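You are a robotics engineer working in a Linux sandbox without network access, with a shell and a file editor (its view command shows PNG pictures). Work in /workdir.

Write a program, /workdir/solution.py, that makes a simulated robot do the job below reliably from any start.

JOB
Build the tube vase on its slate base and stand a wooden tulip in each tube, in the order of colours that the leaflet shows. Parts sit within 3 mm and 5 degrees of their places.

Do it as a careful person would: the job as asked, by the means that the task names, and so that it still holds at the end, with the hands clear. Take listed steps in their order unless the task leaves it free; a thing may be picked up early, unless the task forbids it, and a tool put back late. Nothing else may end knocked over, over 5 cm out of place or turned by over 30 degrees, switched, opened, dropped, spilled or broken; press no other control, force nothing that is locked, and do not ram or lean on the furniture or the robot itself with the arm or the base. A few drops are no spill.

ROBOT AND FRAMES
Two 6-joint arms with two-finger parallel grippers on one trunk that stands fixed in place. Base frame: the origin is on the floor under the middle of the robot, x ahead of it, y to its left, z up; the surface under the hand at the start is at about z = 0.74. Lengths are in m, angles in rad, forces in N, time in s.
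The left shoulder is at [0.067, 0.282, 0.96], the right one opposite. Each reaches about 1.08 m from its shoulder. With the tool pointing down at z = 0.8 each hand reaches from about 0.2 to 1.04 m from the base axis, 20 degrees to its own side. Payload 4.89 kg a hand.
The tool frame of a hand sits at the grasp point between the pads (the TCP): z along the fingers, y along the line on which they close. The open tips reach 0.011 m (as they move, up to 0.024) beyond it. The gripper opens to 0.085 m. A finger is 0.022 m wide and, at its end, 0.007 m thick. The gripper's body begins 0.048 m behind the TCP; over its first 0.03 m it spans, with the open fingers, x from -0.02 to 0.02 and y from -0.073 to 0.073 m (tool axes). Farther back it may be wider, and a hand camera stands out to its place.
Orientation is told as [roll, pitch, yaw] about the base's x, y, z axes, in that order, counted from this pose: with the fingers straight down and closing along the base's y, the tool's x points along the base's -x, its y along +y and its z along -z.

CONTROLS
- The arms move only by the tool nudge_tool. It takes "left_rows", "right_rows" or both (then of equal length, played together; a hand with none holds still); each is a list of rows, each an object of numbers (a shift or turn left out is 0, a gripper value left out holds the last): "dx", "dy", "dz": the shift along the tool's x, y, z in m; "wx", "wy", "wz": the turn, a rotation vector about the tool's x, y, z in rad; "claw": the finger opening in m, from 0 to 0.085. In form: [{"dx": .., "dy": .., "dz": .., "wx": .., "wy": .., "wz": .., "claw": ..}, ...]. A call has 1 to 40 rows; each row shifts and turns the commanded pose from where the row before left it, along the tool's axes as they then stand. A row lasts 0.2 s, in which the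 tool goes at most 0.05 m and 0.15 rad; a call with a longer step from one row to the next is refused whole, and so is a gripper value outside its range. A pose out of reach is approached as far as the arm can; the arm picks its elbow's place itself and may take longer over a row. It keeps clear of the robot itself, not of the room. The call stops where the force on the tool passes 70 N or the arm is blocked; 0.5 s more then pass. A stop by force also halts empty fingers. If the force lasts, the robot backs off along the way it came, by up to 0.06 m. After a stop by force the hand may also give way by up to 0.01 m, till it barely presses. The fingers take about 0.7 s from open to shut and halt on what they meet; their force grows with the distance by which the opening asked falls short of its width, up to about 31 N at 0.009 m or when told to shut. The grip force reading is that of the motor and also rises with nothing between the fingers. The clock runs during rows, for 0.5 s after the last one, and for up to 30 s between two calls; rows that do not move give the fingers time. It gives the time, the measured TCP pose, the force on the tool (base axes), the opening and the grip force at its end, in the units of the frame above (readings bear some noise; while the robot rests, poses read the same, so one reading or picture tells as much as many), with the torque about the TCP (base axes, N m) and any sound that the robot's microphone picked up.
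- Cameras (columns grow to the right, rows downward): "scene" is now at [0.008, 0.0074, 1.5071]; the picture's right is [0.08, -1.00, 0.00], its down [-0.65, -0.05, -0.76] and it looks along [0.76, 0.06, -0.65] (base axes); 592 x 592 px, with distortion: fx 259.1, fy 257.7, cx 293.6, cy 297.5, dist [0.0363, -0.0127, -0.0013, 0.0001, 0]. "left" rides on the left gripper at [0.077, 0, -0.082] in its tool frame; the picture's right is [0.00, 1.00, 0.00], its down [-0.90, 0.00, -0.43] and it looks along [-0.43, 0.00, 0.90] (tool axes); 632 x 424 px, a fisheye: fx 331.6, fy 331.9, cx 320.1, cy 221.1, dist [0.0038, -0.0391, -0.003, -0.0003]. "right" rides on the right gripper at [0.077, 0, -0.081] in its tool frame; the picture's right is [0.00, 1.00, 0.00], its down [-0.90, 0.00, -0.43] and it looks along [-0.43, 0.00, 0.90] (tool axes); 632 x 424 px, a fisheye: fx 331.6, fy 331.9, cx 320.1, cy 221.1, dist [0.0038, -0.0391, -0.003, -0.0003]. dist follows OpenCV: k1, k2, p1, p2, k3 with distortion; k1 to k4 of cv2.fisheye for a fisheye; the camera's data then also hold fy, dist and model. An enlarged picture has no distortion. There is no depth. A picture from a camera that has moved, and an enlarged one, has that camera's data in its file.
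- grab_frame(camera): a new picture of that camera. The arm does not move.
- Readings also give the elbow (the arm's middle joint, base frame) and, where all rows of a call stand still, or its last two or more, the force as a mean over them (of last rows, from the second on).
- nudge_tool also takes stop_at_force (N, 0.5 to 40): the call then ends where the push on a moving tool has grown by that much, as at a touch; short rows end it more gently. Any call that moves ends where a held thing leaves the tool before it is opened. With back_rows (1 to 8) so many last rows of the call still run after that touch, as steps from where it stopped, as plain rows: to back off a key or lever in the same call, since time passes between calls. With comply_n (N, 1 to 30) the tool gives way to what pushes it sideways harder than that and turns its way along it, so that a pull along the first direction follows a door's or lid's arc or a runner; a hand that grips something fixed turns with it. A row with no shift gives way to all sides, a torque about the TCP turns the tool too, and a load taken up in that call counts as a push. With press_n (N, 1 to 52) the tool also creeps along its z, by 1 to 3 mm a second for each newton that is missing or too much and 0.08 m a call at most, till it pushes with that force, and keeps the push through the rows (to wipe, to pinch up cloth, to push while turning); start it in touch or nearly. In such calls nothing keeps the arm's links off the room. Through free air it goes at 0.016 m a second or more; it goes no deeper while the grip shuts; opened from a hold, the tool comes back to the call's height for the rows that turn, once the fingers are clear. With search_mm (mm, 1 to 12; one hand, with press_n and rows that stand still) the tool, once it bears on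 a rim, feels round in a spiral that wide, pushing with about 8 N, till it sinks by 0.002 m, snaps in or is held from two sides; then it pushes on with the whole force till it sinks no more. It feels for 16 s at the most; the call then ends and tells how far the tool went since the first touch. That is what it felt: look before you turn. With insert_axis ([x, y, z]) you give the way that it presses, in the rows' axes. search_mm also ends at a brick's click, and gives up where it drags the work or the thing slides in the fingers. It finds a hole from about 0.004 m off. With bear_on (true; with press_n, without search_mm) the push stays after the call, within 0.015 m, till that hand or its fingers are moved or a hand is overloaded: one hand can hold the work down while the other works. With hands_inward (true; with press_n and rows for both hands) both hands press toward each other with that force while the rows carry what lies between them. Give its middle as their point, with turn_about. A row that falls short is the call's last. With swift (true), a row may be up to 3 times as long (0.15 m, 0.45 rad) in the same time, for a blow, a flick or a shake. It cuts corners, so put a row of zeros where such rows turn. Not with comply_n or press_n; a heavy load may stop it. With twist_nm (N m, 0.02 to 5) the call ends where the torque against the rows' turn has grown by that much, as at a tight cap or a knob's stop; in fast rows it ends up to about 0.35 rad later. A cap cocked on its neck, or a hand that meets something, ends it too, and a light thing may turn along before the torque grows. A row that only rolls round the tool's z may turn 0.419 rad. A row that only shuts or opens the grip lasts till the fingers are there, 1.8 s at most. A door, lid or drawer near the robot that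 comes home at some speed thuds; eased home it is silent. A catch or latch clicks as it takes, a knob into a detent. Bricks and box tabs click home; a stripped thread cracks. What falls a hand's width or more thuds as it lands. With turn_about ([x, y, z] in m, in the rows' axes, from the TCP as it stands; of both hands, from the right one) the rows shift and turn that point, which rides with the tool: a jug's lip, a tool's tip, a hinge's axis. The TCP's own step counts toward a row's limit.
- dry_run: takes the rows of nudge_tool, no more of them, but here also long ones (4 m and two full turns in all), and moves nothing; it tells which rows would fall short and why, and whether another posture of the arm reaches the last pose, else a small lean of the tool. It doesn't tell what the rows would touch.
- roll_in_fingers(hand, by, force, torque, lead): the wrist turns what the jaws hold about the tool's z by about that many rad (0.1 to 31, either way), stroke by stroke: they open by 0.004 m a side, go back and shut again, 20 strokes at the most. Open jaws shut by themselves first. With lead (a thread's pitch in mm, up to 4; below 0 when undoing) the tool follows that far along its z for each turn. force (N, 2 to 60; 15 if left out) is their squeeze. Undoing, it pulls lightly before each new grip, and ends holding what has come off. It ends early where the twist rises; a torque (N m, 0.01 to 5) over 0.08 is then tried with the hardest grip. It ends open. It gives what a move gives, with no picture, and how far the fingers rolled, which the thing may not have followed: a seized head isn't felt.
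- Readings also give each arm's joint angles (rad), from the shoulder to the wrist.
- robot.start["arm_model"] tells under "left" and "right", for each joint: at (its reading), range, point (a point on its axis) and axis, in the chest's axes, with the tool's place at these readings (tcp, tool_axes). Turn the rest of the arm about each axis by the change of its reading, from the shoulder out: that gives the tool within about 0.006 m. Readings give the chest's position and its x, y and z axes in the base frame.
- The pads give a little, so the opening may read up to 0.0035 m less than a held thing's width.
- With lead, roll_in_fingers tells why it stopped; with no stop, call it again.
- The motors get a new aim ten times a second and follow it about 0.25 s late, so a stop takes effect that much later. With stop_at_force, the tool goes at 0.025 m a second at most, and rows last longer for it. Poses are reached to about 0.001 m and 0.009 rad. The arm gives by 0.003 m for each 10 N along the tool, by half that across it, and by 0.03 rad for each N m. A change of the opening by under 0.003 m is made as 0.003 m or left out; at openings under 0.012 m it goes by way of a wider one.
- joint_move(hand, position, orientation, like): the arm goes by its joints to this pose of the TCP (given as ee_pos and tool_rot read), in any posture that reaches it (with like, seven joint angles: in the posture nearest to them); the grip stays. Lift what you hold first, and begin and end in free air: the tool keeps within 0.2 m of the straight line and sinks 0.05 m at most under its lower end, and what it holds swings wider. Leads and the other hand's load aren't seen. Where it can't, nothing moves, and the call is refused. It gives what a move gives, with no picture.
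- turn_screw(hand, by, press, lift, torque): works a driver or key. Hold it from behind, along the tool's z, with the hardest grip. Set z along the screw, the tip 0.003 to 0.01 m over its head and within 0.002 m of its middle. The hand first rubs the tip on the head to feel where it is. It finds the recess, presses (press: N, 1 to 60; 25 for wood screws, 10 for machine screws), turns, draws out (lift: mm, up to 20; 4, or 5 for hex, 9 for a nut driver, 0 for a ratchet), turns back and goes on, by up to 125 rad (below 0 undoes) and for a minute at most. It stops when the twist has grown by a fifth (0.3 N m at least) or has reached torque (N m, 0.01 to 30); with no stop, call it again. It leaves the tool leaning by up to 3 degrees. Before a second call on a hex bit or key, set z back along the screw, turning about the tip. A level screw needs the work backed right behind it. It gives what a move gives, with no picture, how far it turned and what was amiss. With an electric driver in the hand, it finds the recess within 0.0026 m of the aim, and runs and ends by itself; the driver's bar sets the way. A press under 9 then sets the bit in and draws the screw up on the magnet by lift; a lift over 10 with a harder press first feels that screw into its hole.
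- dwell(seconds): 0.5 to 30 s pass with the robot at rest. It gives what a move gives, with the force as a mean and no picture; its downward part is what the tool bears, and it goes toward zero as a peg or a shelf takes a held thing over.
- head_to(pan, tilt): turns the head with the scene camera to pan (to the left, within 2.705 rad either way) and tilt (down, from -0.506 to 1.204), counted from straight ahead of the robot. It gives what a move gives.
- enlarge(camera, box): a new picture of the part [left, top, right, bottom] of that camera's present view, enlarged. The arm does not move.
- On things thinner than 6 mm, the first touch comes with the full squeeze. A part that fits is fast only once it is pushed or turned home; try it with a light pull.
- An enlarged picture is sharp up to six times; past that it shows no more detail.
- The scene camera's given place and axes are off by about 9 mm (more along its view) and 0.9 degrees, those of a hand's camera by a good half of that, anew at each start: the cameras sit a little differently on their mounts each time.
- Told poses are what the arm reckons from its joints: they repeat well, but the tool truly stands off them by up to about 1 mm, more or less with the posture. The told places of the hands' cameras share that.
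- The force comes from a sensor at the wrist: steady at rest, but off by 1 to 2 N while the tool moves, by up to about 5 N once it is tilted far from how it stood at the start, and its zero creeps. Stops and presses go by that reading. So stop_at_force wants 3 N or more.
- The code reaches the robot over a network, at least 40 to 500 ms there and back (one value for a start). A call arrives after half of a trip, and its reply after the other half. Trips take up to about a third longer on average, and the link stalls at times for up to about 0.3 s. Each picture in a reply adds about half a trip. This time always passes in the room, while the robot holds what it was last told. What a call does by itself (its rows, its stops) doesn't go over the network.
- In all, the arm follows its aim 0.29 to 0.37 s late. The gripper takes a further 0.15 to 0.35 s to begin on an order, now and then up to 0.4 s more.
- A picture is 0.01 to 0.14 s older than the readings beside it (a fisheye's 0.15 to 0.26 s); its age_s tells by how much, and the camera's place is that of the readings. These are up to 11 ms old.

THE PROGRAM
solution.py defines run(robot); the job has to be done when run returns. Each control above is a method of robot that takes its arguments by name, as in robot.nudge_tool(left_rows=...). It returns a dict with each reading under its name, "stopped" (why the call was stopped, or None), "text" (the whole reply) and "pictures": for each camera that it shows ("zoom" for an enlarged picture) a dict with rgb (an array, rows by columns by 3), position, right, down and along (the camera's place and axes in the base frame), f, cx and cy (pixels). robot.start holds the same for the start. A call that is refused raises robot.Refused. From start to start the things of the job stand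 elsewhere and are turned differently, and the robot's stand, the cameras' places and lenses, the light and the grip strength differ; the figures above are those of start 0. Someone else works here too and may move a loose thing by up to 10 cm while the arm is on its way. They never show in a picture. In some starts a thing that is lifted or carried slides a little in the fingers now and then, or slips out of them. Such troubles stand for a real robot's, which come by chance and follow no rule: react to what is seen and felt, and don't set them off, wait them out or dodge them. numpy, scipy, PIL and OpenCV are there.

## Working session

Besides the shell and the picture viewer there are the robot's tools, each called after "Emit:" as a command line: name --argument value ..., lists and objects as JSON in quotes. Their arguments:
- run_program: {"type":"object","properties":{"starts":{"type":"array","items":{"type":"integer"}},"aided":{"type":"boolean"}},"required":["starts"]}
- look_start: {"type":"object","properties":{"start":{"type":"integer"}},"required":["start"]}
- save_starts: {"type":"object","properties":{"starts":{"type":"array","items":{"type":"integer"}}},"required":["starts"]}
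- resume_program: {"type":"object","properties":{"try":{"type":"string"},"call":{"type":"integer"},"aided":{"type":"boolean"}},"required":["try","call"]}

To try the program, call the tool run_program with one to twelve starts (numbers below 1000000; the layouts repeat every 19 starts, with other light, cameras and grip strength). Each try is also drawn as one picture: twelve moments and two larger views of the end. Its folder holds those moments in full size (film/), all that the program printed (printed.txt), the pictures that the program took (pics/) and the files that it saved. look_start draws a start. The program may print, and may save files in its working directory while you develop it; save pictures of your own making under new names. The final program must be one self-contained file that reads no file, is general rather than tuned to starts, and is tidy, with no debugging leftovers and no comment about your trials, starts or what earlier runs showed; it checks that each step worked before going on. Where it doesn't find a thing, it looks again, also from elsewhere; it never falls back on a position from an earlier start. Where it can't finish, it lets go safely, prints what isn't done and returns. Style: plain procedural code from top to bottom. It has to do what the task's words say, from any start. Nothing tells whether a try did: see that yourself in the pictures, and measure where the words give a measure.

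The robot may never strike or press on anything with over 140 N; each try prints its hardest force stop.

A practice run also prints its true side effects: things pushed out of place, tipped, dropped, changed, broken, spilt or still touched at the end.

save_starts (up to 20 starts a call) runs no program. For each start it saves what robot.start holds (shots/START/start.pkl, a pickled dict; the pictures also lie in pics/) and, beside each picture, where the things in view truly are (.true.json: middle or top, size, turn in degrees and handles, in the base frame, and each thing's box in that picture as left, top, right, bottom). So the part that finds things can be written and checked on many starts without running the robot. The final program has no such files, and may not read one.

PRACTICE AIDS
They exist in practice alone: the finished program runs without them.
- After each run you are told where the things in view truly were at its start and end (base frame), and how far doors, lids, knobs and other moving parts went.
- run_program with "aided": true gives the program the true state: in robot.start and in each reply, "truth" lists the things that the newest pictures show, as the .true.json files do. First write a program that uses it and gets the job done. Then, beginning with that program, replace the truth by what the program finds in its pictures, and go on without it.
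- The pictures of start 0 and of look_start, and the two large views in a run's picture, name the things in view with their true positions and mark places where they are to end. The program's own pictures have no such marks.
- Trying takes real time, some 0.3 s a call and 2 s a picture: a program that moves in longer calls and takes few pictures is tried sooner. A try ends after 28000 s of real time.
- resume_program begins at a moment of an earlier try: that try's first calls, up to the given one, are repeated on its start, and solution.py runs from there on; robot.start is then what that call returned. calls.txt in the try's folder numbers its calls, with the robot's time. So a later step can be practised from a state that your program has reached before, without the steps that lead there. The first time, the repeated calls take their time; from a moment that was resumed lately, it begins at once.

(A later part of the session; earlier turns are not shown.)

Emit:
run_program --starts '[101,102,103,104,105,106]' --aided true

```text
start 101: the program ran to its end; ended at 1122 s after 698 calls; force stops 0; side effects: none; picture: runs/022_start101/film.png
truly, at the start (base frame, m): slate base middle [0.87, -0.008, 0.752], turned -89.0 degrees; oak upright middle [0.789, -0.246, 0.822], turned -92.0 degrees; oak upright middle [0.787, -0.326, 0.822], turned -92.0 degrees; wide rail middle [0.653, -0.042, 0.746], turned -92.0 degrees; narrow rail middle [0.762, 0.007, 0.746], turned -82.0 degrees; glass tube middle [0.717, -0.237, 0.809], turned -74.0 degrees; wooden tulip middle [0.748, 0.325, 0.77], turned -91.0 degrees; glass tube middle [1.028, -0.237, 0.809], turned -149.0 degrees; wooden tulip middle [0.746, 0.225, 0.77], turned -91.0 degrees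; glass tube middle [0.636, -0.266, 0.809], turned 163.0 degrees; wooden tulip middle [0.75, 0.425, 0.77], turned -91.0 degrees; glass tube middle [0.695, -0.351, 0.809], turned -22.0 degrees; wooden tulip middle [0.747, 0.275, 0.77], turned -91.0 degrees; glass tube middle [0.638, -0.323, 0.809], turned 36.0 degrees; wooden tulip middle [0.749, 0.375, 0.77], turned -91.0 degrees; tulip rest middle [0.746, 0.325, 0.756], turned -91.0 degrees
truly, at the end (base frame, m): slate base middle [0.87, -0.008, 0.752], turned -89.0 degrees; oak upright middle [0.867, 0.126, 0.814], turned -89.0 degrees; oak upright middle [0.872, -0.142, 0.814], turned -89.0 degrees; wide rail middle [0.87, -0.007, 0.806], turned 91.0 degrees; narrow rail middle [0.87, -0.008, 0.866], turned -89.0 degrees; glass tube middle [0.869, 0.041, 0.827], turned -13.0 degrees; wooden tulip middle [0.871, 0.091, 0.886], turned -108.0 degrees; glass tube middle [0.869, 0.088, 0.827], turned -103.0 degrees; wooden tulip middle [0.872, 0.044, 0.886], turned -41.0 degrees; glass tube middle [0.871, -0.056, 0.827], turned -120.0 degrees; wooden tulip middle [0.874, -0.005, 0.886], turned -125.0 degrees; glass tube middle [0.87, -0.007, 0.827], turned 54.0 degrees; wooden tulip middle [0.874, -0.053, 0.886], turned -98.0 degrees; glass tube middle [0.871, -0.103, 0.827], turned 53.0 degrees; wooden tulip middle [0.875, -0.101, 0.886], turned -106.0 degrees
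Trouble: the tulip 1 does not lie in the fingers as it should.
The vase is built and the tulips stand in the leaflet's order.

start 102: the program ran to its end; ended at 1152 s after 765 calls; force stops 0; side effects: none; picture: runs/022_start102/film.png
truly, at the start (base frame, m): slate base middle [0.897, 0.041, 0.752], turned -86.0 degrees; oak upright middle [0.833, -0.205, 0.822], turned -90.0 degrees; oak upright middle [0.833, -0.285, 0.822], turned -90.0 degrees; wide rail middle [0.7, 0.045, 0.746], turned -91.0 degrees; narrow rail middle [0.788, 0.028, 0.746], turned -89.0 degrees; glass tube middle [0.636, -0.02, 0.809], turned -14.0 degrees; wooden tulip middle [0.786, 0.363, 0.77], turned -85.0 degrees; glass tube middle [1.031, -0.204, 0.809], turned -76.0 degrees; wooden tulip middle [0.795, 0.264, 0.77], turned -85.0 degrees; glass tube middle [0.966, -0.402, 0.809], turned 22.0 degrees; wooden tulip middle [0.777, 0.463, 0.77], turned -85.0 degrees; glass tube middle [0.708, -0.212, 0.809], turned 12.0 degrees; wooden tulip middle [0.791, 0.313, 0.77], turned -85.0 degrees; glass tube middle [0.684, -0.155, 0.809], turned -82.0 degrees; wooden tulip middle [0.782, 0.413, 0.77], turned -85.0 degrees; tulip rest middle [0.784, 0.364, 0.756], turned -85.0 degrees
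truly, at the end (base frame, m): slate base middle [0.897, 0.041, 0.752], turned -86.0 degrees; oak upright middle [0.906, -0.093, 0.814], turned -86.0 degrees; oak upright middle [0.889, 0.175, 0.814], turned -86.0 degrees; wide rail middle [0.898, 0.041, 0.806], turned -86.0 degrees; narrow rail middle [0.898, 0.041, 0.866], turned -86.0 degrees; glass tube middle [0.904, -0.054, 0.827], turned 20.0 degrees; wooden tulip middle [0.891, 0.14, 0.886], turned -104.0 degrees; glass tube middle [0.898, 0.042, 0.827], turned -42.0 degrees; wooden tulip middle [0.896, 0.093, 0.886], turned -91.0 degrees; glass tube middle [0.895, 0.089, 0.827], turned 70.0 degrees; wooden tulip middle [0.895, 0.045, 0.886], turned -88.0 degrees; glass tube middle [0.901, -0.007, 0.827], turned 62.0 degrees; wooden tulip middle [0.903, -0.004, 0.886], turned -99.0 degrees; glass tube middle [0.892, 0.136, 0.827], turned -92.0 degrees; wooden tulip middle [0.906, -0.051, 0.886], turned -115.0 degrees
Trouble: the tulip 4 does not lie in the fingers as it should.
Trouble: the tulip 5 does not lie in the fingers as it should.
The vase is built and the tulips stand in the leaflet's order.

start 103: the program ran to its end; ended at 1304 s after 645 calls; force stops 0; side effects: none; picture: runs/022_start103/film.png
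truly, at the start (base frame, m): slate base middle [0.786, -0.012, 0.752], turned -91.0 degrees; oak upright middle [0.713, -0.249, 0.822], turned -88.0 degrees; oak upright middle [0.716, -0.329, 0.822], turned -88.0 degrees; wide rail middle [0.58, -0.015, 0.746], turned -98.0 degrees; narrow rail middle [0.688, -0.014, 0.746], turned -93.0 degrees; glass tube middle [0.889, -0.168, 0.809], turned 35.0 degrees; wooden tulip middle [0.732, 0.303, 0.77], turned -100.0 degrees; glass tube middle [0.994, -0.324, 0.809], turned 122.0 degrees; wooden tulip middle [0.716, 0.205, 0.77], turned -100.0 degrees; glass tube middle [0.595, -0.234, 0.809], turned 59.0 degrees; wooden tulip middle [0.749, 0.402, 0.77], turned -100.0 degrees; glass tube middle [1.015, -0.214, 0.809], turned -84.0 degrees; wooden tulip middle [0.724, 0.254, 0.77], turned -100.0 degrees; glass tube middle [0.6, -0.372, 0.809], turned -121.0 degrees; wooden tulip middle [0.741, 0.353, 0.77], turned -100.0 degrees; tube block middle [0.747, -0.307, 0.756], turned -88.0 degrees
truly, at the end (base frame, m): slate base middle [0.786, -0.012, 0.752], turned -91.0 degrees; oak upright middle [0.783, -0.145, 0.814], turned -91.0 degrees; oak upright middle [0.789, 0.122, 0.814], turned -91.0 degrees; wide rail middle [0.786, -0.011, 0.806], turned -91.0 degrees; narrow rail middle [0.786, -0.011, 0.866], turned -91.0 degrees; glass tube middle [0.786, -0.011, 0.827], turned 79.0 degrees; wooden tulip middle [0.79, 0.088, 0.886], turned -108.0 degrees; glass tube middle [0.787, 0.037, 0.827], turned -179.0 degrees; wooden tulip middle [0.789, 0.041, 0.886], turned -93.0 degrees; glass tube middle [0.785, -0.059, 0.827], turned 132.0 degrees; wooden tulip middle [0.79, -0.009, 0.886], turned -124.0 degrees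; glass tube middle [0.789, 0.085, 0.827], turned -40.0 degrees; wooden tulip middle [0.788, -0.056, 0.886], turned -107.0 degrees; glass tube middle [0.784, -0.107, 0.827], turned -18.0 degrees; wooden tulip middle [0.786, -0.104, 0.886], turned -91.0 degrees; dipping dish middle [0.676, -0.516, 0.756], turned 180.0 degrees
The vase is built and the tulips stand in the leaflet's order.

start 104: the program ran to its end; ended at 1300 s after 832 calls; force stops 0; side effects: none; picture: runs/022_start104/film.png
truly, at the start (base frame, m): slate base middle [0.832, 0.08, 0.752], turned -93.0 degrees; oak upright middle [0.756, -0.184, 0.822], turned -89.0 degrees; oak upright middle [0.758, -0.264, 0.822], turned -89.0 degrees; wide rail middle [0.658, 0.061, 0.746], turned -90.0 degrees; narrow rail middle [0.732, 0.091, 0.746], turned -90.0 degrees; glass tube middle [0.587, 0.055, 0.809], turned 139.0 degrees; wooden tulip middle [0.808, 0.413, 0.77], turned -88.0 degrees; glass tube middle [0.921, 0.031, 0.809], turned -6.0 degrees; wooden tulip middle [0.812, 0.314, 0.77], turned -88.0 degrees; glass tube middle [0.632, -0.212, 0.809], turned -112.0 degrees; wooden tulip middle [0.804, 0.513, 0.77], turned -88.0 degrees; glass tube middle [0.952, -0.098, 0.809], turned -120.0 degrees; wooden tulip middle [0.81, 0.364, 0.77], turned -88.0 degrees; glass tube middle [1.012, -0.107, 0.809], turned -52.0 degrees; wooden tulip middle [0.806, 0.463, 0.77], turned -88.0 degrees; tube block middle [0.79, -0.243, 0.756], turned -89.0 degrees
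truly, at the end (base frame, m): slate base middle [0.832, 0.08, 0.752], turned -93.0 degrees; oak upright middle [0.824, -0.054, 0.814], turned -93.0 degrees; oak upright middle [0.839, 0.214, 0.814], turned -93.0 degrees; wide rail middle [0.831, 0.081, 0.806], turned 87.0 degrees; narrow rail middle [0.831, 0.08, 0.866], turned -93.0 degrees; glass tube middle [0.837, 0.176, 0.827], turned 150.0 degrees; wooden tulip middle [0.839, 0.18, 0.886], turned -110.0 degrees; glass tube middle [0.826, -0.016, 0.827], turned 21.0 degrees; wooden tulip middle [0.835, 0.132, 0.886], turned -98.0 degrees; glass tube middle [0.829, 0.032, 0.827], turned -56.0 degrees; wooden tulip middle [0.834, 0.084, 0.886], turned -119.0 degrees; glass tube middle [0.834, 0.128, 0.827], turned -79.0 degrees; wooden tulip middle [0.829, 0.036, 0.886], turned -94.0 degrees; glass tube middle [0.832, 0.081, 0.827], turned -10.0 degrees; wooden tulip middle [0.823, -0.02, 0.886], turned -93.0 degrees
Trouble: the left hand fell short of where it was sent.
Trouble: the left hand has no free way to [0.743 0.112 0.949].
The vase is built and the tulips stand in the leaflet's order.

start 105: the program ran to its end; ended at 1244 s after 771 calls; force stops 0; side effects: none; picture: runs/022_start105/film.png
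truly, at the start (base frame, m): slate base middle [0.793, 0.011, 0.752], turned -96.0 degrees; oak upright middle [0.733, -0.255, 0.822], turned -90.0 degrees; oak upright middle [0.733, -0.335, 0.822], turned -90.0 degrees; wide rail middle [0.601, -0.044, 0.746], turned -86.0 degrees; narrow rail middle [0.692, 0.007, 0.746], turned -91.0 degrees; glass tube middle [0.908, -0.362, 0.809], turned 52.0 degrees; wooden tulip middle [0.747, 0.322, 0.77], turned -88.0 degrees; glass tube middle [0.892, -0.064, 0.809], turned 2.0 degrees; wooden tulip middle [0.75, 0.222, 0.77], turned -88.0 degrees; glass tube middle [0.885, -0.277, 0.809], turned -21.0 degrees; wooden tulip middle [0.743, 0.422, 0.77], turned -88.0 degrees; glass tube middle [0.922, -0.153, 0.809], turned 84.0 degrees; wooden tulip middle [0.749, 0.272, 0.77], turned -88.0 degrees; glass tube middle [0.561, -0.258, 0.809], turned -95.0 degrees; wooden tulip middle [0.745, 0.372, 0.77], turned -88.0 degrees; tulip rest middle [0.744, 0.323, 0.756], turned -88.0 degrees
truly, at the end (base frame, m): slate base middle [0.793, 0.011, 0.752], turned -96.0 degrees; oak upright middle [0.78, -0.122, 0.814], turned -95.0 degrees; oak upright middle [0.807, 0.145, 0.814], turned -96.0 degrees; wide rail middle [0.793, 0.012, 0.806], turned -96.0 degrees; narrow rail middle [0.793, 0.011, 0.866], turned -96.0 degrees; glass tube middle [0.794, 0.012, 0.827], turned 77.0 degrees; wooden tulip middle [0.806, 0.111, 0.887], turned -113.0 degrees; glass tube middle [0.783, -0.084, 0.827], turned 42.0 degrees; wooden tulip middle [0.797, 0.064, 0.886], turned 168.0 degrees; glass tube middle [0.797, 0.059, 0.827], turned 4.0 degrees; wooden tulip middle [0.796, 0.015, 0.887], turned -120.0 degrees; glass tube middle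 [0.803, 0.108, 0.827], turned 123.0 degrees; wooden tulip middle [0.789, -0.032, 0.886], turned -96.0 degrees; glass tube middle [0.788, -0.036, 0.827], turned -120.0 degrees; wooden tulip middle [0.785, -0.081, 0.886], turned -97.0 degrees; dipping dish middle [0.676, -0.516, 0.756], turned 180.0 degrees
Trouble: the right hand was stopped: stopped in row 5 (right hand): the held thing left the tool; the commanded pose is now the measured one.
Trouble: the left hand was stopped: stopped in row 8 (left hand): the held thing left the tool; the commanded pose is now the measured one.
The vase is built and the tulips stand in the leaflet's order.

start 106: the program ran to its end; ended at 1214 s after 712 calls; force stops 0; side effects: none; picture: runs/022_start106/film.png
truly, at the start (base frame, m): slate base middle [0.819, 0.003, 0.752], turned 88.0 degrees; oak upright middle [0.733, -0.255, 0.822], turned -90.0 degrees; oak upright middle [0.733, -0.335, 0.822], turned -90.0 degrees; wide rail middle [0.61, -0.053, 0.746], turned 89.0 degrees; narrow rail middle [0.69, 0.016, 0.746], turned -91.0 degrees; glass tube middle [0.63, -0.33, 0.809], turned 70.0 degrees; wooden tulip middle [0.745, 0.32, 0.77], turned -87.0 degrees; glass tube middle [0.969, -0.173, 0.809], turned 55.0 degrees; wooden tulip middle [0.749, 0.22, 0.77], turned -87.0 degrees; glass tube middle [0.809, -0.181, 0.809], turned -118.0 degrees; wooden tulip middle [0.74, 0.42, 0.77], turned -87.0 degrees; glass tube middle [0.619, -0.271, 0.809], turned -85.0 degrees; wooden tulip middle [0.747, 0.27, 0.77], turned -87.0 degrees; glass tube middle [0.901, -0.152, 0.809], turned 65.0 degrees; wooden tulip middle [0.742, 0.37, 0.77], turned -87.0 degrees; tulip rest middle [0.742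, 0.32, 0.756], turned -87.0 degrees
truly, at the end (base frame, m): slate base middle [0.819, 0.003, 0.752], turned 88.0 degrees; oak upright middle [0.814, -0.131, 0.814], turned -92.0 degrees; oak upright middle [0.824, 0.137, 0.814], turned -92.0 degrees; wide rail middle [0.82, 0.003, 0.806], turned 88.0 degrees; narrow rail middle [0.82, 0.003, 0.866], turned -92.0 degrees; glass tube middle [0.82, 0.003, 0.827], turned 144.0 degrees; wooden tulip middle [0.82, 0.102, 0.886], turned -109.0 degrees; glass tube middle [0.818, -0.045, 0.827], turned 84.0 degrees; wooden tulip middle [0.819, 0.055, 0.887], turned -78.0 degrees; glass tube middle [0.816, -0.093, 0.827], turned -135.0 degrees; wooden tulip middle [0.824, 0.004, 0.886], turned -127.0 degrees; glass tube middle [0.821, 0.051, 0.827], turned -12.0 degrees; wooden tulip middle [0.821, -0.043, 0.886], turned -106.0 degrees; glass tube middle [0.823, 0.099, 0.827], turned 79.0 degrees; wooden tulip middle [0.816, -0.089, 0.886], turned -94.0 degrees; dipping dish middle [0.676, -0.516, 0.756], turned 180.0 degrees
Trouble: the vase no longer stands as it did.
The vase is built and the tulips stand in the leaflet's order.
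```

```bash
cd /workdir && ls && ls runs | tail -30 && wc -l src/*.py && for s in 101 102 103 104 105 106; do echo == $s; grep -n TROUBLE runs/022_start$s/log.txt; done
```

```text
__pycache__
dev
mont.py
pics
runs
shots
solution.py
src
src_v1
src_v2
start0
v
015_start40
016_start40
017_start61
017_start62
017_start64
017_start65
017_start67
017_start68
017_start69
017_start70
017_start71
017_start73
017_start74
017_start75
018_start0
018_start39
018_start44
018_start80
019_start0
019_start39
019_start44
019_start83
020_start0
021_start0
022_start101
022_start102
022_start103
022_start104
022_start105
022_start106
    80 src/10_head.py
   105 src/20_shapes.py
   294 src/30_vision.py
   285 src/40_motion.py
   143 src/50_survey.py
   129 src/55_finders.py
   171 src/57_seek.py
   197 src/58_stock.py
   197 src/60_plan.py
   282 src/70_handle.py
   143 src/80_run.py
  2026 total
== 101
359:#567 TROUBLE the tulip 1 does not lie in the fingers as it should
== 102
280:#445 TROUBLE the tulip 4 does not lie in the fingers as it should
377:#593 TROUBLE the tulip 5 does not lie in the fingers as it should
== 103
== 104
109:#171 TROUBLE the left hand fell short of where it was sent
185:#268 TROUBLE the left hand has no free way to [0.743 0.112 0.949]
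== 105
166:#276 TROUBLE the right hand was stopped: stopped in row 5 (right hand): the held thing left the tool; the commanded pose is now the measured one
399:#635 TROUBLE the left hand was stopped: stopped in row 8 (left hand): the held thing left the tool; the commanded pose is now the measured one
== 106
97:#163 TROUBLE the vase no longer stands as it did
```

```bash
cd /workdir && cat src/10_head.py src/20_shapes.py src/30_vision.py
```

```text
"""Builds the tube vase on its slate base and stands a tulip in each tube.

Poses are 4 x 4 matrices in the robot's base frame, lengths are in metres. Every part is
found by matching the edges of its shape to enlarged pictures; every move is checked against
the arm's reach and against the parts found so far.
"""
import itertools

import cv2
import numpy as np
from scipy.optimize import least_squares, linear_sum_assignment
from scipy.spatial.transform import Rotation

HANDS = ("left", "right")
CAMERAS = ("scene", *HANDS)
OTHER = {"left": "right", "right": "left"}
SIDE = {"left": 1.0, "right": -1.0}
DOWN = np.diag([-1.0, 1.0, -1.0, 1.0])      # the tool's axes with the fingers straight down

state = {}      # the robot, its last readings, and all that is known of cameras and things


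class Trouble(Exception):
    """A step did not work; the text says what was seen or felt."""


class Impasse(Exception):
    """The job cannot go on; the text says why."""


# ---------------------------------------------------------------------------------------------
# Frames
# ---------------------------------------------------------------------------------------------

def shift(x=0.0, y=0.0, z=0.0):
    pose = np.eye(4)
    pose[:3, 3] = x, y, z
    return pose


def turn(x=0.0, y=0.0, z=0.0):
    """The turn by the rotation vector (x, y, z)."""
    pose = np.eye(4)
    pose[:3, :3] = cv2.Rodrigues(np.array([x, y, z], float))[0]
    return pose


def step_of(twist):
    return shift(*twist[:3]) @ turn(*twist[3:])


def twist_of(pose):
    return np.r_[pose[:3, 3], Rotation.from_matrix(pose[:3, :3]).as_rotvec()]


def inverse(pose):
    return np.linalg.inv(pose)


def apply(pose, points):
    return np.asarray(points) @ pose[:3, :3].T + pose[:3, 3]


def unit(vectors):
    return vectors / (np.linalg.norm(vectors, axis=-1, keepdims=True) + 1e-12)


def yaw_of(pose):
    return np.arctan2(pose[1, 0], pose[0, 0])


def apart(first, second):
    return np.linalg.norm(first[:3, 3] - second[:3, 3])


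def leaning(heading, lean, spin=0.0):
    """Tool axes that point `lean` off straight down toward `heading`, spun about the fingers."""
    return turn(z=heading) @ turn(y=-lean) @ turn(z=spin - heading) @ DOWN


# ---------------------------------------------------------------------------------------------
# The parts of the kit
#
# "edges" holds points on a part's edges with their directions. "boxes" holds its bulk, each as
# middle, half sizes and the radius by which it is rounded in plan. A round part has a "profile"
# of (radius, z) pairs, because its outline depends on where it is seen from.
# ---------------------------------------------------------------------------------------------

HOLES = 0.048 * np.arange(2, -3, -1)        # along slate and rails, from left to right
SLOT = 0.134                                # from the middle to each slot
SLATE_HEIGHT, RAIL_HEIGHT, BLOCK_HEIGHT = 0.024, 0.012, 0.032
TENON, LOWER_STEP, UPPER_STEP, UPRIGHT_TOP = 0.013, 0.036, 0.096, 0.114
TUBE_RADIUS, BORE, TUBE_LENGTH, TUBE_FLOOR, SOCKET_DEPTH = 0.012, 0.01, 0.138, 0.003, 0.006
STEM_RADIUS, LEAF_FOOT, HEAD_RADIUS, HEAD_MIDDLE = 0.0035, 0.146, 0.0152, 0.224
HEAD = ((0.006, 0.2015), (0.0095, 0.204), (0.0122, 0.209), (0.0142, 0.216), (HEAD_RADIUS, HEAD_MIDDLE), (0.0145, 0.233), (0.013, 0.241))
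LEAFLET_LEAN, STRIP, DOT_PITCH = 0.5, (0.151, 0.064), 0.014


def line(start, end, spacing=0.003, trim=0.002):
    start, end = np.array(start, float), np.array(end, float)
    length = np.linalg.norm(end - start)
    along = np.linspace(trim, length - trim, max(2, int(length / spacing)))
    direction = np.tile((end - start) / length, (len(along), 1))
    return np.hstack([start + along[:, None] * direction, direction])


def ring(x, y, z, radius, count=24):
    cos, sin = np.cos(np.arange(count) * 2 * np.pi / count), np.sin(np.arange(count) * 2 * np.pi / count)
    return np.c_[x + radius * cos, y + radius * sin, np.full(count, z), -sin, cos, np.zeros(count)]


def oblong(x, y, z, width, length, spacing=0.003, trim=0.002):
    corners = [(x + a * width / 2, y + b * length / 2, z) for a, b in ((-1, -1), (1, -1), (1, 1), (-1, 1))]
    return np.vstack([line(corners[i - 1], corners[i], spacing, trim) for i in range(4)])


def plate_shape(width, length, height, marks):
    """A flat part, long along y, with its origin in the middle of its underside."""
    rims = [oblong(0, 0, z, width, length, 0.004, 0.004) for z in (0.0, height)]
    return {"edges": np.vstack(rims + marks), "height": height,
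            "boxes": np.array([[0, 0, height / 2, width / 2, length / 2, height / 2, 0]])}


def pierced_shape(width, length, height, slot_width):
    holes = [ring(0, y, height, 0.013) for y in HOLES]
    slots = [oblong(0, y, height, slot_width + 0.0015, 0.0135) for y in (-SLOT, SLOT)]
    return plate_shape(width, length, height, holes + slots)


def upright_shape():
    """The stepped board, wide along x, with its origin in the middle of its lowest shoulder."""
    edges, boxes = [], []
    for half, low, high, cut in ((0.019, -TENON, 0.0, 0.003), (0.029, 0.0, LOWER_STEP, 0.0),
                                 (0.019, LOWER_STEP, UPPER_STEP, 0.002), (0.010, UPPER_STEP, UPRIGHT_TOP, 0.003)):
        boxes.append([0, 0, (low + high) / 2, half, 0.006, (high - low) / 2, 0])
        bottom, top = (low + cut, high) if low < 0 else (low, high - cut)
        for x, y in itertools.product((-half, half), (-0.006, 0.006)):
            edges.append(line((x, y, bottom), (x, y, top), 0.002, 0.001))
    for inner, outer, z in ((0.0, 0.017, -TENON), (0.02, 0.029, 0.0), (0.02, 0.029, LOWER_STEP),
                            (0.011, 0.018, UPPER_STEP), (0.0, 0.0085, UPRIGHT_TOP)):
        half = 0.006 if 0 <= z <= LOWER_STEP else 0.005
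        for side in (-1, 1):
            edges.append(line((side * outer, -half, z), (side * outer, half, z), 0.0015, 0.001))
            edges += [line((side * inner, y, z), (side * outer, y, z), 0.0015, 0.001) for y in (-half, half)]
    return {"edges": np.vstack(edges), "boxes": np.array(boxes)}


def on_leaflet(right, up):
    """A place on the printed sheet, in the frame of the leaflet's foot."""
    return np.array([up * np.sin(LEAFLET_LEAN), -right, up * np.cos(LEAFLET_LEAN)])


def leaflet_shape():
    """The sheet's rim, the grid of its eight panels, and the strip that shows the vase from above."""
    ends = [((-0.21, up), (0.21, up)) for up in (0.0, 0.297)] + [((right, 0.0), (right, 0.297)) for right in (-0.21, 0.21)]
    ends += [((-0.2, up), (0.2, up)) for up in (0.139, 0.268)] + [((right, 0.008), (right, 0.268)) for right in (-0.1, 0.0, 0.1)]
    edges = [line(on_leaflet(*a), on_leaflet(*b), 0.008) for a, b in ends]
    strip = [on_leaflet(STRIP[0] + a * 0.0455, STRIP[1] + b * 0.013) for a, b in ((-1, -1), (1, -1), (1, 1), (-1, 1))]
    edges += [line(strip[i - 1], strip[i], 0.002) for i in range(4)]
    boxes = [[*on_leaflet(0, up) + (0.03, 0, 0), 0.042, 0.21, 0.019, 0] for up in np.arange(0.02, 0.29, 0.037)]
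    return {"edges": np.vstack(edges), "boxes": np.array(boxes), "clear": True}


BLOCK_HOLES = [(0.041, y) for y in HOLES]
BLOCK_SLOTS = [(-0.032, 0.06), (-0.032, -0.02)]

SHAPES = {
    "slate": pierced_shape(0.09, 0.312, SLATE_HEIGHT, 0.04),
    "wide rail": pierced_shape(0.056, 0.308, RAIL_HEIGHT, 0.038),
    "narrow rail": pierced_shape(0.042, 0.308, RAIL_HEIGHT, 0.02),
    "block": plate_shape(0.136, 0.24, BLOCK_HEIGHT, [ring(x, y, BLOCK_HEIGHT, 0.013) for x, y in BLOCK_HOLES]),
    "upright": upright_shape(),
    "leaflet": leaflet_shape(),
    "tube": {"edges": np.vstack([ring(0, 0, z, radius, 36) for radius, z in
                                 ((0.0113, 0.001), (BORE, TUBE_FLOOR), (BORE, TUBE_LENGTH), (TUBE_RADIUS, TUBE_LENGTH))]),
             "profile": [((TUBE_RADIUS, 0.003), (TUBE_RADIUS, TUBE_LENGTH), 0.005), ((BORE, 0.005), (BORE, TUBE_LENGTH), 0.012)],
             "boxes": np.array([[0, 0, TUBE_LENGTH / 2, 0, 0, TUBE_LENGTH / 2, TUBE_RADIUS]]), "clear": True},
    "tulip": {"edges": ring(0, 0, 0.0005, STEM_RADIUS - 0.0003, 16),
              "profile": [((STEM_RADIUS, 0.002), (STEM_RADIUS, 0.2), 0.004), *((low, high, 0.0012) for low, high in zip(HEAD, HEAD[1:]))],
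              "boxes": np.array([[0, 0, 0.1, 0, 0, 0.1, STEM_RADIUS], [0, 0, 0.225, 0, 0, 0.024, 0.016]])},
    "rest": {"boxes": np.array([[0, 0, 0.004, 0.112, 0.127, 0.004, 0], [-0.076, 0, 0.016, 0.005, 0.127, 0.016, 0],
                                [0.098, 0, 0.011, 0.005, 0.127, 0.011, 0]])},
}


# ---------------------------------------------------------------------------------------------
# Pictures
# ---------------------------------------------------------------------------------------------

def told_pose(picture):
    pose = shift(*picture["position"])
    u, _, v = np.linalg.svd(np.array([picture["right"], picture["down"], picture["along"]]).T)
    pose[:3, :3] = u @ v
    return pose


def camera_pose(picture):
    """Where the camera truly was: its told pose, corrected for how it sits on its mount."""
    return picture["told"] @ state["correction"][picture["camera"]]


def to_pixels(picture, points):
    local = apply(inverse(camera_pose(picture)), points)
    return local[..., :2] / np.maximum(local[..., 2:], 1e-3) * picture["f"] + (picture["cx"], picture["cy"])


def in_view(picture, pixels, border=3):
    return ((pixels > border) & (pixels < np.array(picture["rgb"].shape[1::-1]) - 1 - border)).all(axis=-1)


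def sample(image, pixels):
    """The image's values at any array of pixel places; zero outside it."""
    flat = pixels.reshape(-1, 2).astype(np.float32)
    grid = np.pad(flat, ((0, -len(flat) % 1024), (0, 0))).reshape(-1, 1024, 2)
    values = cv2.remap(image, grid, None, cv2.INTER_LINEAR).reshape(-1, *image.shape[2:])
    return values[:len(flat)].reshape(pixels.shape[:-1] + image.shape[2:])


def photograph(camera, points):
    """An enlarged picture that takes in these points."""
    lens = state["lens"][camera]
    pose = told_pose(lens) if camera == "scene" else tool_pose(camera) @ state["mount"][camera]
    local = apply(inverse(pose @ state["correction"][camera]), points)
    radius = np.hypot(local[:, 0], local[:, 1]) + 1e-9
    off_axis = np.arctan2(radius, local[:, 2])
    spread = np.tan(np.minimum(off_axis, 1.2)) if camera == "scene" else off_axis
    pixels = local[:, :2] * (spread / radius)[:, None] * lens["f"] + (lens["cx"], lens["cy"])
    size = np.array(lens["rgb"].shape[1::-1])
    low = np.clip(pixels.min(axis=0), 0, size - 40)
    high = np.clip(pixels.max(axis=0), low + 40, size)
    picture = state["robot"].enlarge(camera=camera, box=[int(v) for v in (*low, *high)])["pictures"]["zoom"]
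    picture.update(camera=camera, told=told_pose(picture), cover=covering_boxes(camera))
    picture["image"] = cv2.GaussianBlur(picture["rgb"].astype(np.float32), (0, 0), 0.7)
    return picture


def around(middle, radius):
    """Six points at this distance round a place."""
    return np.asarray(middle) + radius * np.vstack([np.eye(3), -np.eye(3)])


def corners_of(kind, pose, margin=0.0):
    boxes = SHAPES[kind]["boxes"]
    halves = boxes[:, 3:6] + boxes[:, 6:] * (1, 1, 0) + margin
    signs = np.array(list(itertools.product((-1, 1), repeat=3)))
    return apply(pose, (boxes[:, None, :3] + halves[:, None] * signs).reshape(-1, 3))


def placed_boxes(kind, pose):
    """A thing's bulk as a list of (pose, half sizes, rounding)."""
    return [(pose @ shift(*box[:3]), box[3:6], box[6]) for box in SHAPES[kind]["boxes"]]


def covering_boxes(camera, hands=HANDS):
    """The grippers and arms as they now stand, for what they hide from this camera."""
    boxes = []
    for hand in hands:
        tool, gap = tool_pose(hand), finger_gap(hand)
        tips = finger_reach(gap)
        for side in (-1, 1):
            boxes.append((tool @ shift(0, side * (gap / 2 + 0.004), tips - 0.019), np.array([0.012, 0.0055, 0.021]), 0))
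            boxes.append((tool @ shift(0, side * (gap / 2 + 0.016), tips - 0.05), np.array([0.015, 0.018, 0.016]), 0))
        boxes.append((tool @ shift(z=-0.075), np.array([0.02, 0.045 + gap / 3, 0.026]), 0))
        if hand != camera:
            boxes.append((tool @ shift(z=-0.16), np.array([0.0, 0.0, 0.075]), 0.05))
            boxes.append((tool @ shift(0.07, 0, -0.097), np.array([0.035, 0.018, 0.022]), 0))
            boxes += [(shift(*ball[:3]), np.full(3, 0.048), 0) for ball in arm_balls(hand, tool[None])[0][0]]
    return boxes


def hidden(eye, points, boxes):
    """Which of the points lie behind one of the boxes, seen from the eye."""
    result = np.zeros(len(points), bool)
    for pose, half, rounding in boxes:
        back = inverse(pose)
        half = half + np.array([0.7, 0.7, 0.0]) * rounding - 0.0004
        start = apply(back, eye)
        rays = apply(back, points) - start + 1e-9
        first, second = (-half - start) / rays, (half - start) / rays
        enter, leave = np.minimum(first, second).max(axis=1), np.maximum(first, second).min(axis=1)
        result |= (enter < leave) & (enter < 1) & (leave > 0)
    return result


def edges_facing(kind, eye):
    """The edge points of a shape that can be seen from an eye in its own frame."""
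    shape = SHAPES[kind]
    edges = shape["edges"]
    for (*ends, spacing), side in itertools.product(shape.get("profile", ()), (-1, 1)):
        (radius, z), (widening, rise) = ends[0], np.subtract(ends[1], ends[0])
        grazing = (radius + (eye[2] - z) * widening / rise) / np.hypot(eye[0], eye[1])
        if abs(grazing) < 1:
            bearing = np.arctan2(eye[1], eye[0]) + side * np.arccos(grazing)
            flank = [(radius * np.cos(bearing), radius * np.sin(bearing), z) for radius, z in ends]
            edges = np.vstack([edges, line(*flank, spacing, 0.0006)])
    if "profile" in shape or shape.get("clear"):
        return edges
    return edges[~hidden(eye, edges[:, :3], placed_boxes(kind, np.eye(4)))]


def visible_edges(picture, kind, pose, cover=()):
    """Points and directions, in the base frame, of a thing's edges that this picture should show."""
    eye = camera_pose(picture)[:3, 3]
    edges = edges_facing(kind, apply(inverse(pose), eye))
    points, directions = apply(pose, edges[:, :3]), edges[:, 3:] @ pose[:3, :3].T
    keep = in_view(picture, to_pixels(picture, points)) & ~hidden(eye, points, picture["cover"] + list(cover))
    return points[keep], directions[keep]


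# ---------------------------------------------------------------------------------------------
# Matching a shape to pictures
# ---------------------------------------------------------------------------------------------

def edge_field(image, blur, weight=1.0):
    """The direction of the edges as (cos, sin) of twice their angle; faint edges count almost as strong ones."""
    lifted = np.sqrt(image + 6.0)
    dx = cv2.Sobel(lifted, cv2.CV_32F, 1, 0) / 8
    dy = cv2.Sobel(lifted, cv2.CV_32F, 0, 1) / 8
    xx, yy, xy = (dx * dx).sum(axis=2), (dy * dy).sum(axis=2), (dx * dy).sum(axis=2)
    strength = xx + yy
    field = np.dstack([yy - xx, -2 * xy]) * (weight / (strength + max(0.004, 6 * np.median(strength))))[..., None]
    return cv2.GaussianBlur(field, (0, 0), blur) - cv2.GaussianBlur(field, (0, 0), 2.5 * blur + 2)


def agreement(picture, points, directions, moves, tolerance):
    """For each move of these edge points, and for each point, how well it then lies on an edge of the picture."""
    distance = np.median(apply(inverse(camera_pose(picture)), points)[:, 2])
    blur = round(max(0.8, tolerance * picture["f"] / distance) * 2) / 2
    if ("field", blur) not in picture:
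        picture["field", blur] = edge_field(picture["image"], blur, picture.get("weight", 1.0))
    to_camera = (inverse(camera_pose(picture)) @ moves).astype(np.float32)
    axes = to_camera[:, :3, :3].transpose(0, 2, 1)
    local, along = points.astype(np.float32) @ axes + to_camera[:, None, :3, 3], directions.astype(np.float32) @ axes
    flat = local[..., :2] / np.maximum(local[..., 2:], 1e-3)
    x, y = np.moveaxis(along[..., :2] - flat * along[..., 2:], -1, 0)
    field = sample(picture["field", blur], flat * picture["f"] + (picture["cx"], picture["cy"]))
    return (field[..., 0] * (x * x - y * y) + field[..., 1] * 2 * x * y) / (x * x + y * y + 1e-9)


def greenness(image):
    red, green, blue = np.moveaxis(image + 8, -1, 0)
    return np.clip(np.log(green / np.maximum(red, blue)) / 0.25, 0, 1)


def stem_tints(picture, guess, poses, cover, spacing):
    """For each of many poses of a tulip near a guess, how green the picture is along what it shows of the stem."""
    heights = np.arange(0.003, HEAD[0][1], spacing)[:, None]
    stem = guess[:3, 3] + heights * guess[:3, 2]
    shown = in_view(picture, to_pixels(picture, stem)) & ~hidden(camera_pose(picture)[:3, 3], stem, picture["cover"] + list(cover))
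    if "green" not in picture:
        picture["green"] = greenness(picture["image"])
    if not shown.any():
        return np.zeros((len(poses), 0))
    return sample(picture["green"], to_pixels(picture, poses[:, None, :3, 3] + heights[shown] * poses[:, None, :3, 2]))


def likeness(picture, kind, guess, poses, tolerance, cover=()):
    """For each of many poses near a guess, how well the shape's edges lie on the picture's, and a tulip's stem on green."""
    points, directions = visible_edges(picture, kind, guess, cover)
    if len(points) < 20:
        return np.zeros(len(poses))
    pick, scores = slice(None, None, 1 + len(points) // 220), []
    for batch in np.array_split(poses, 1 + len(poses) // 2000):
        scores.append(agreement(picture, points[pick], directions[pick], batch @ inverse(guess), tolerance).mean(axis=1))
        if kind == "tulip":
            tints = stem_tints(picture, guess, batch, cover, 0.008)
            scores[-1] += 0.2 * (tints - 0.5).sum(axis=1) / max(8, tints.shape[1])
    return np.concatenate(scores)


def poses_round(kind, pose, pivot, ranges, tolerance):
    """A grid of poses round `pose`; `ranges` gives its reach along and about the pivot's axes."""
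    lever = np.linalg.norm(corners_of(kind, inverse(pivot) @ pose), axis=1).max()
    steps = 1.6 * tolerance * np.array([1, 1, 1, 1 / lever, 1 / lever, 1 / lever])
    axes = [np.arange(-int(r / s), int(r / s) + 1) * s for r, s in zip(ranges, steps)]
    twists = np.stack(np.meshgrid(*axes, indexing="ij"), axis=-1).reshape(-1, 6)
    moves = np.tile(np.eye(4), (len(twists), 1, 1))
    moves[:, :3, 3], moves[:, :3, :3] = twists[:, :3], Rotation.from_rotvec(twists[:, 3:]).as_matrix()
    return pivot @ moves @ inverse(pivot) @ pose


def search(pictures, kind, pose, pivot, ranges, tolerance, cover=()):
    """The pose of such a grid that suits the pictures best."""
    poses = poses_round(kind, pose, pivot, ranges, tolerance)
    return poses[np.argmax(sum(likeness(picture, kind, pose, poses, tolerance, cover) for picture in pictures))]


def edge_offsets(picture, kind, pose, reach, cover):
    """For each visible edge point: the point, the way across the edge, and how far the pictured edge lies that way."""
    points, directions = visible_edges(picture, kind, pose, cover)
    if len(points) < 10:
        return np.zeros((0, 3)), np.zeros((0, 3)), np.zeros(0), np.zeros(0)
    camera = camera_pose(picture)
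    local, along = apply(inverse(camera), points), directions @ camera[:3, :3]
    flat = local[:, :2] / local[:, 2:]
    tangent = unit(along[:, :2] - flat * along[:, 2:])
    normal = tangent[:, ::-1] * (-1, 1)
    pixel_size = local[:, 2] / picture["f"]
    span = max(1.5, reach / np.median(pixel_size))
    across = np.arange(-np.ceil(span) - 1.5, np.ceil(span) + 1.6, 0.5)
    places = (flat * picture["f"] + (picture["cx"], picture["cy"]))[:, None] + across[:, None] * normal[:, None]
    profile = np.sqrt(sum(sample(picture["image"], places + o * tangent[:, None]) for o in (-2, -1, 0, 1, 2)) / 5 + 6)
    slope = np.linalg.norm(profile[:, 2:] - profile[:, :-2], axis=2)
    before, here, after, across = slope[:, :-2], slope[:, 1:-1], slope[:, 2:], across[2:-2]
    merit = here * (here >= before) * (here > after) * np.exp(-0.5 * (across / span) ** 2)
    best = np.arange(len(points)), merit.argmax(axis=1)
    found = across[best[1]] + 0.25 * (before - after)[best] / np.minimum((before - 2 * here + after)[best], -1e-6)
    trust = (merit[best] > 0) * here[best] ** 2 / (here[best] ** 2 + 0.1 ** 2)
    ways = unit(np.c_[normal, -(normal * flat).sum(axis=1)])
    offsets = np.where(trust > 0, found, 0) * pixel_size * np.hypot(ways[:, 0], ways[:, 1])
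    return points, ways @ camera[:3, :3].T, offsets, trust


def refine(pictures, kind, pose, pivot, slack, cover=(), reaches=(0.003, 0.002, 0.0013, 0.001, 0.001)):
    """Fits the pose to the edges; `slack` is how far it may stray along and about the pivot's axes.

    Gives the pose, the share of the edges that it explains, and the fit's information matrix.
    """
    back, total = inverse(pivot), np.zeros(6)
    stiffness = np.diag(1 / np.maximum(slack, 1e-6) ** 2)
    share, information = 0.0, np.zeros((6, 6))
    for reach in reaches:
        parts = [edge_offsets(picture, kind, pose, reach, cover) for picture in pictures]
        points, ways, offsets, trust = (np.concatenate(part) for part in zip(*parts))
        if len(points) < 20:
            return pose, 0.0, information
        ways = ways @ pivot[:3, :3]
        jacobian = np.hstack([ways, np.cross(apply(back, points), ways)])
        change = np.zeros(6)
        for scale in (reach / 2, reach / 3, reach / 3):
            weights = trust / (1 + ((offsets - jacobian @ change) / scale) ** 2) / 0.001 ** 2
            information = jacobian.T @ (jacobian * weights[:, None])
            change = np.linalg.solve(information + stiffness, jacobian.T @ (weights * offsets) - stiffness @ total)
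        total += change
        pose = pivot @ step_of(change) @ back @ pose
        share = np.mean(trust * (np.abs(offsets - jacobian @ change) < 0.0006))
    return pose, share, information


def top_view(picture, middle, height, radius, cell):
    """The level plane at this height, as seen from above, with x along the rows and y along the columns."""
    offsets = np.arange(-int(radius / cell), int(radius / cell) + 1) * cell
    x, y = np.meshgrid(middle[0] + offsets, middle[1] + offsets, indexing="ij")
    points = np.dstack([x, y, np.full_like(x, height)])
    pixels = to_pixels(picture, points)
    fineness = cell * picture["f"] / np.linalg.norm(camera_pose(picture)[:3, 3] - (*middle[:2], height))
    image = cv2.GaussianBlur(picture["image"], (0, 0), max(0.3, 0.35 * fineness))
    return sample(image, pixels), in_view(picture, pixels), points


def scan(picture, kind, middle, radius, yaws, skip=()):
    """The likeliest pose of a flat part within `radius` of a place, at one of these yaws, but not on the `skip` boxes."""
    shape, cell = SHAPES[kind], 0.002
    edges = shape["edges"][np.abs(shape["edges"][:, 2] - shape["height"]) < 1e-6]
    image, inside, points = top_view(picture, middle, state["table"] + shape["height"], radius + 0.17, cell)
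    field = edge_field(np.where(inside[..., None], image, picture["image"].mean(axis=(0, 1))), 0.9)
    eye = camera_pose(picture)[:3, 3]
    free = ~hidden(eye, 2 * points.reshape(-1, 3) - eye, skip).reshape(inside.shape)
    field *= cv2.erode((inside & free).astype(np.float32), np.ones((5, 5)))[..., None]
    size = (cv2.getOptimalDFTSize(len(field)),) * 2
    spectra = [np.fft.rfft2(field[..., k], size) for k in range(2)]
    near = np.linalg.norm(points[..., :2] - middle[:2], axis=2) < radius
    best = (-1.0, None)
    for yaw in yaws:
        spin = turn(z=yaw)
        cells = tuple(np.round(apply(spin, edges[:, :3])[:, :2] / cell).astype(int).T)
        along = edges[:, 3:] @ spin[:3, :3].T
        total = 0
        for spectrum, values in zip(spectra, (along[:, 1] ** 2 - along[:, 0] ** 2, 2 * along[:, 0] * along[:, 1])):
            pattern = np.zeros(size, np.float32)
            np.add.at(pattern, cells, values / len(edges))
            total = total + spectrum * np.conj(np.fft.rfft2(pattern))
        scores = np.fft.irfft2(total, size)[:len(field), :len(field)] * near
        at = np.unravel_index(scores.argmax(), scores.shape)
        if scores[at] > best[0]:
            best = (scores[at], shift(*points[at][:2], state["table"]) @ spin)
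    return best[1]
```

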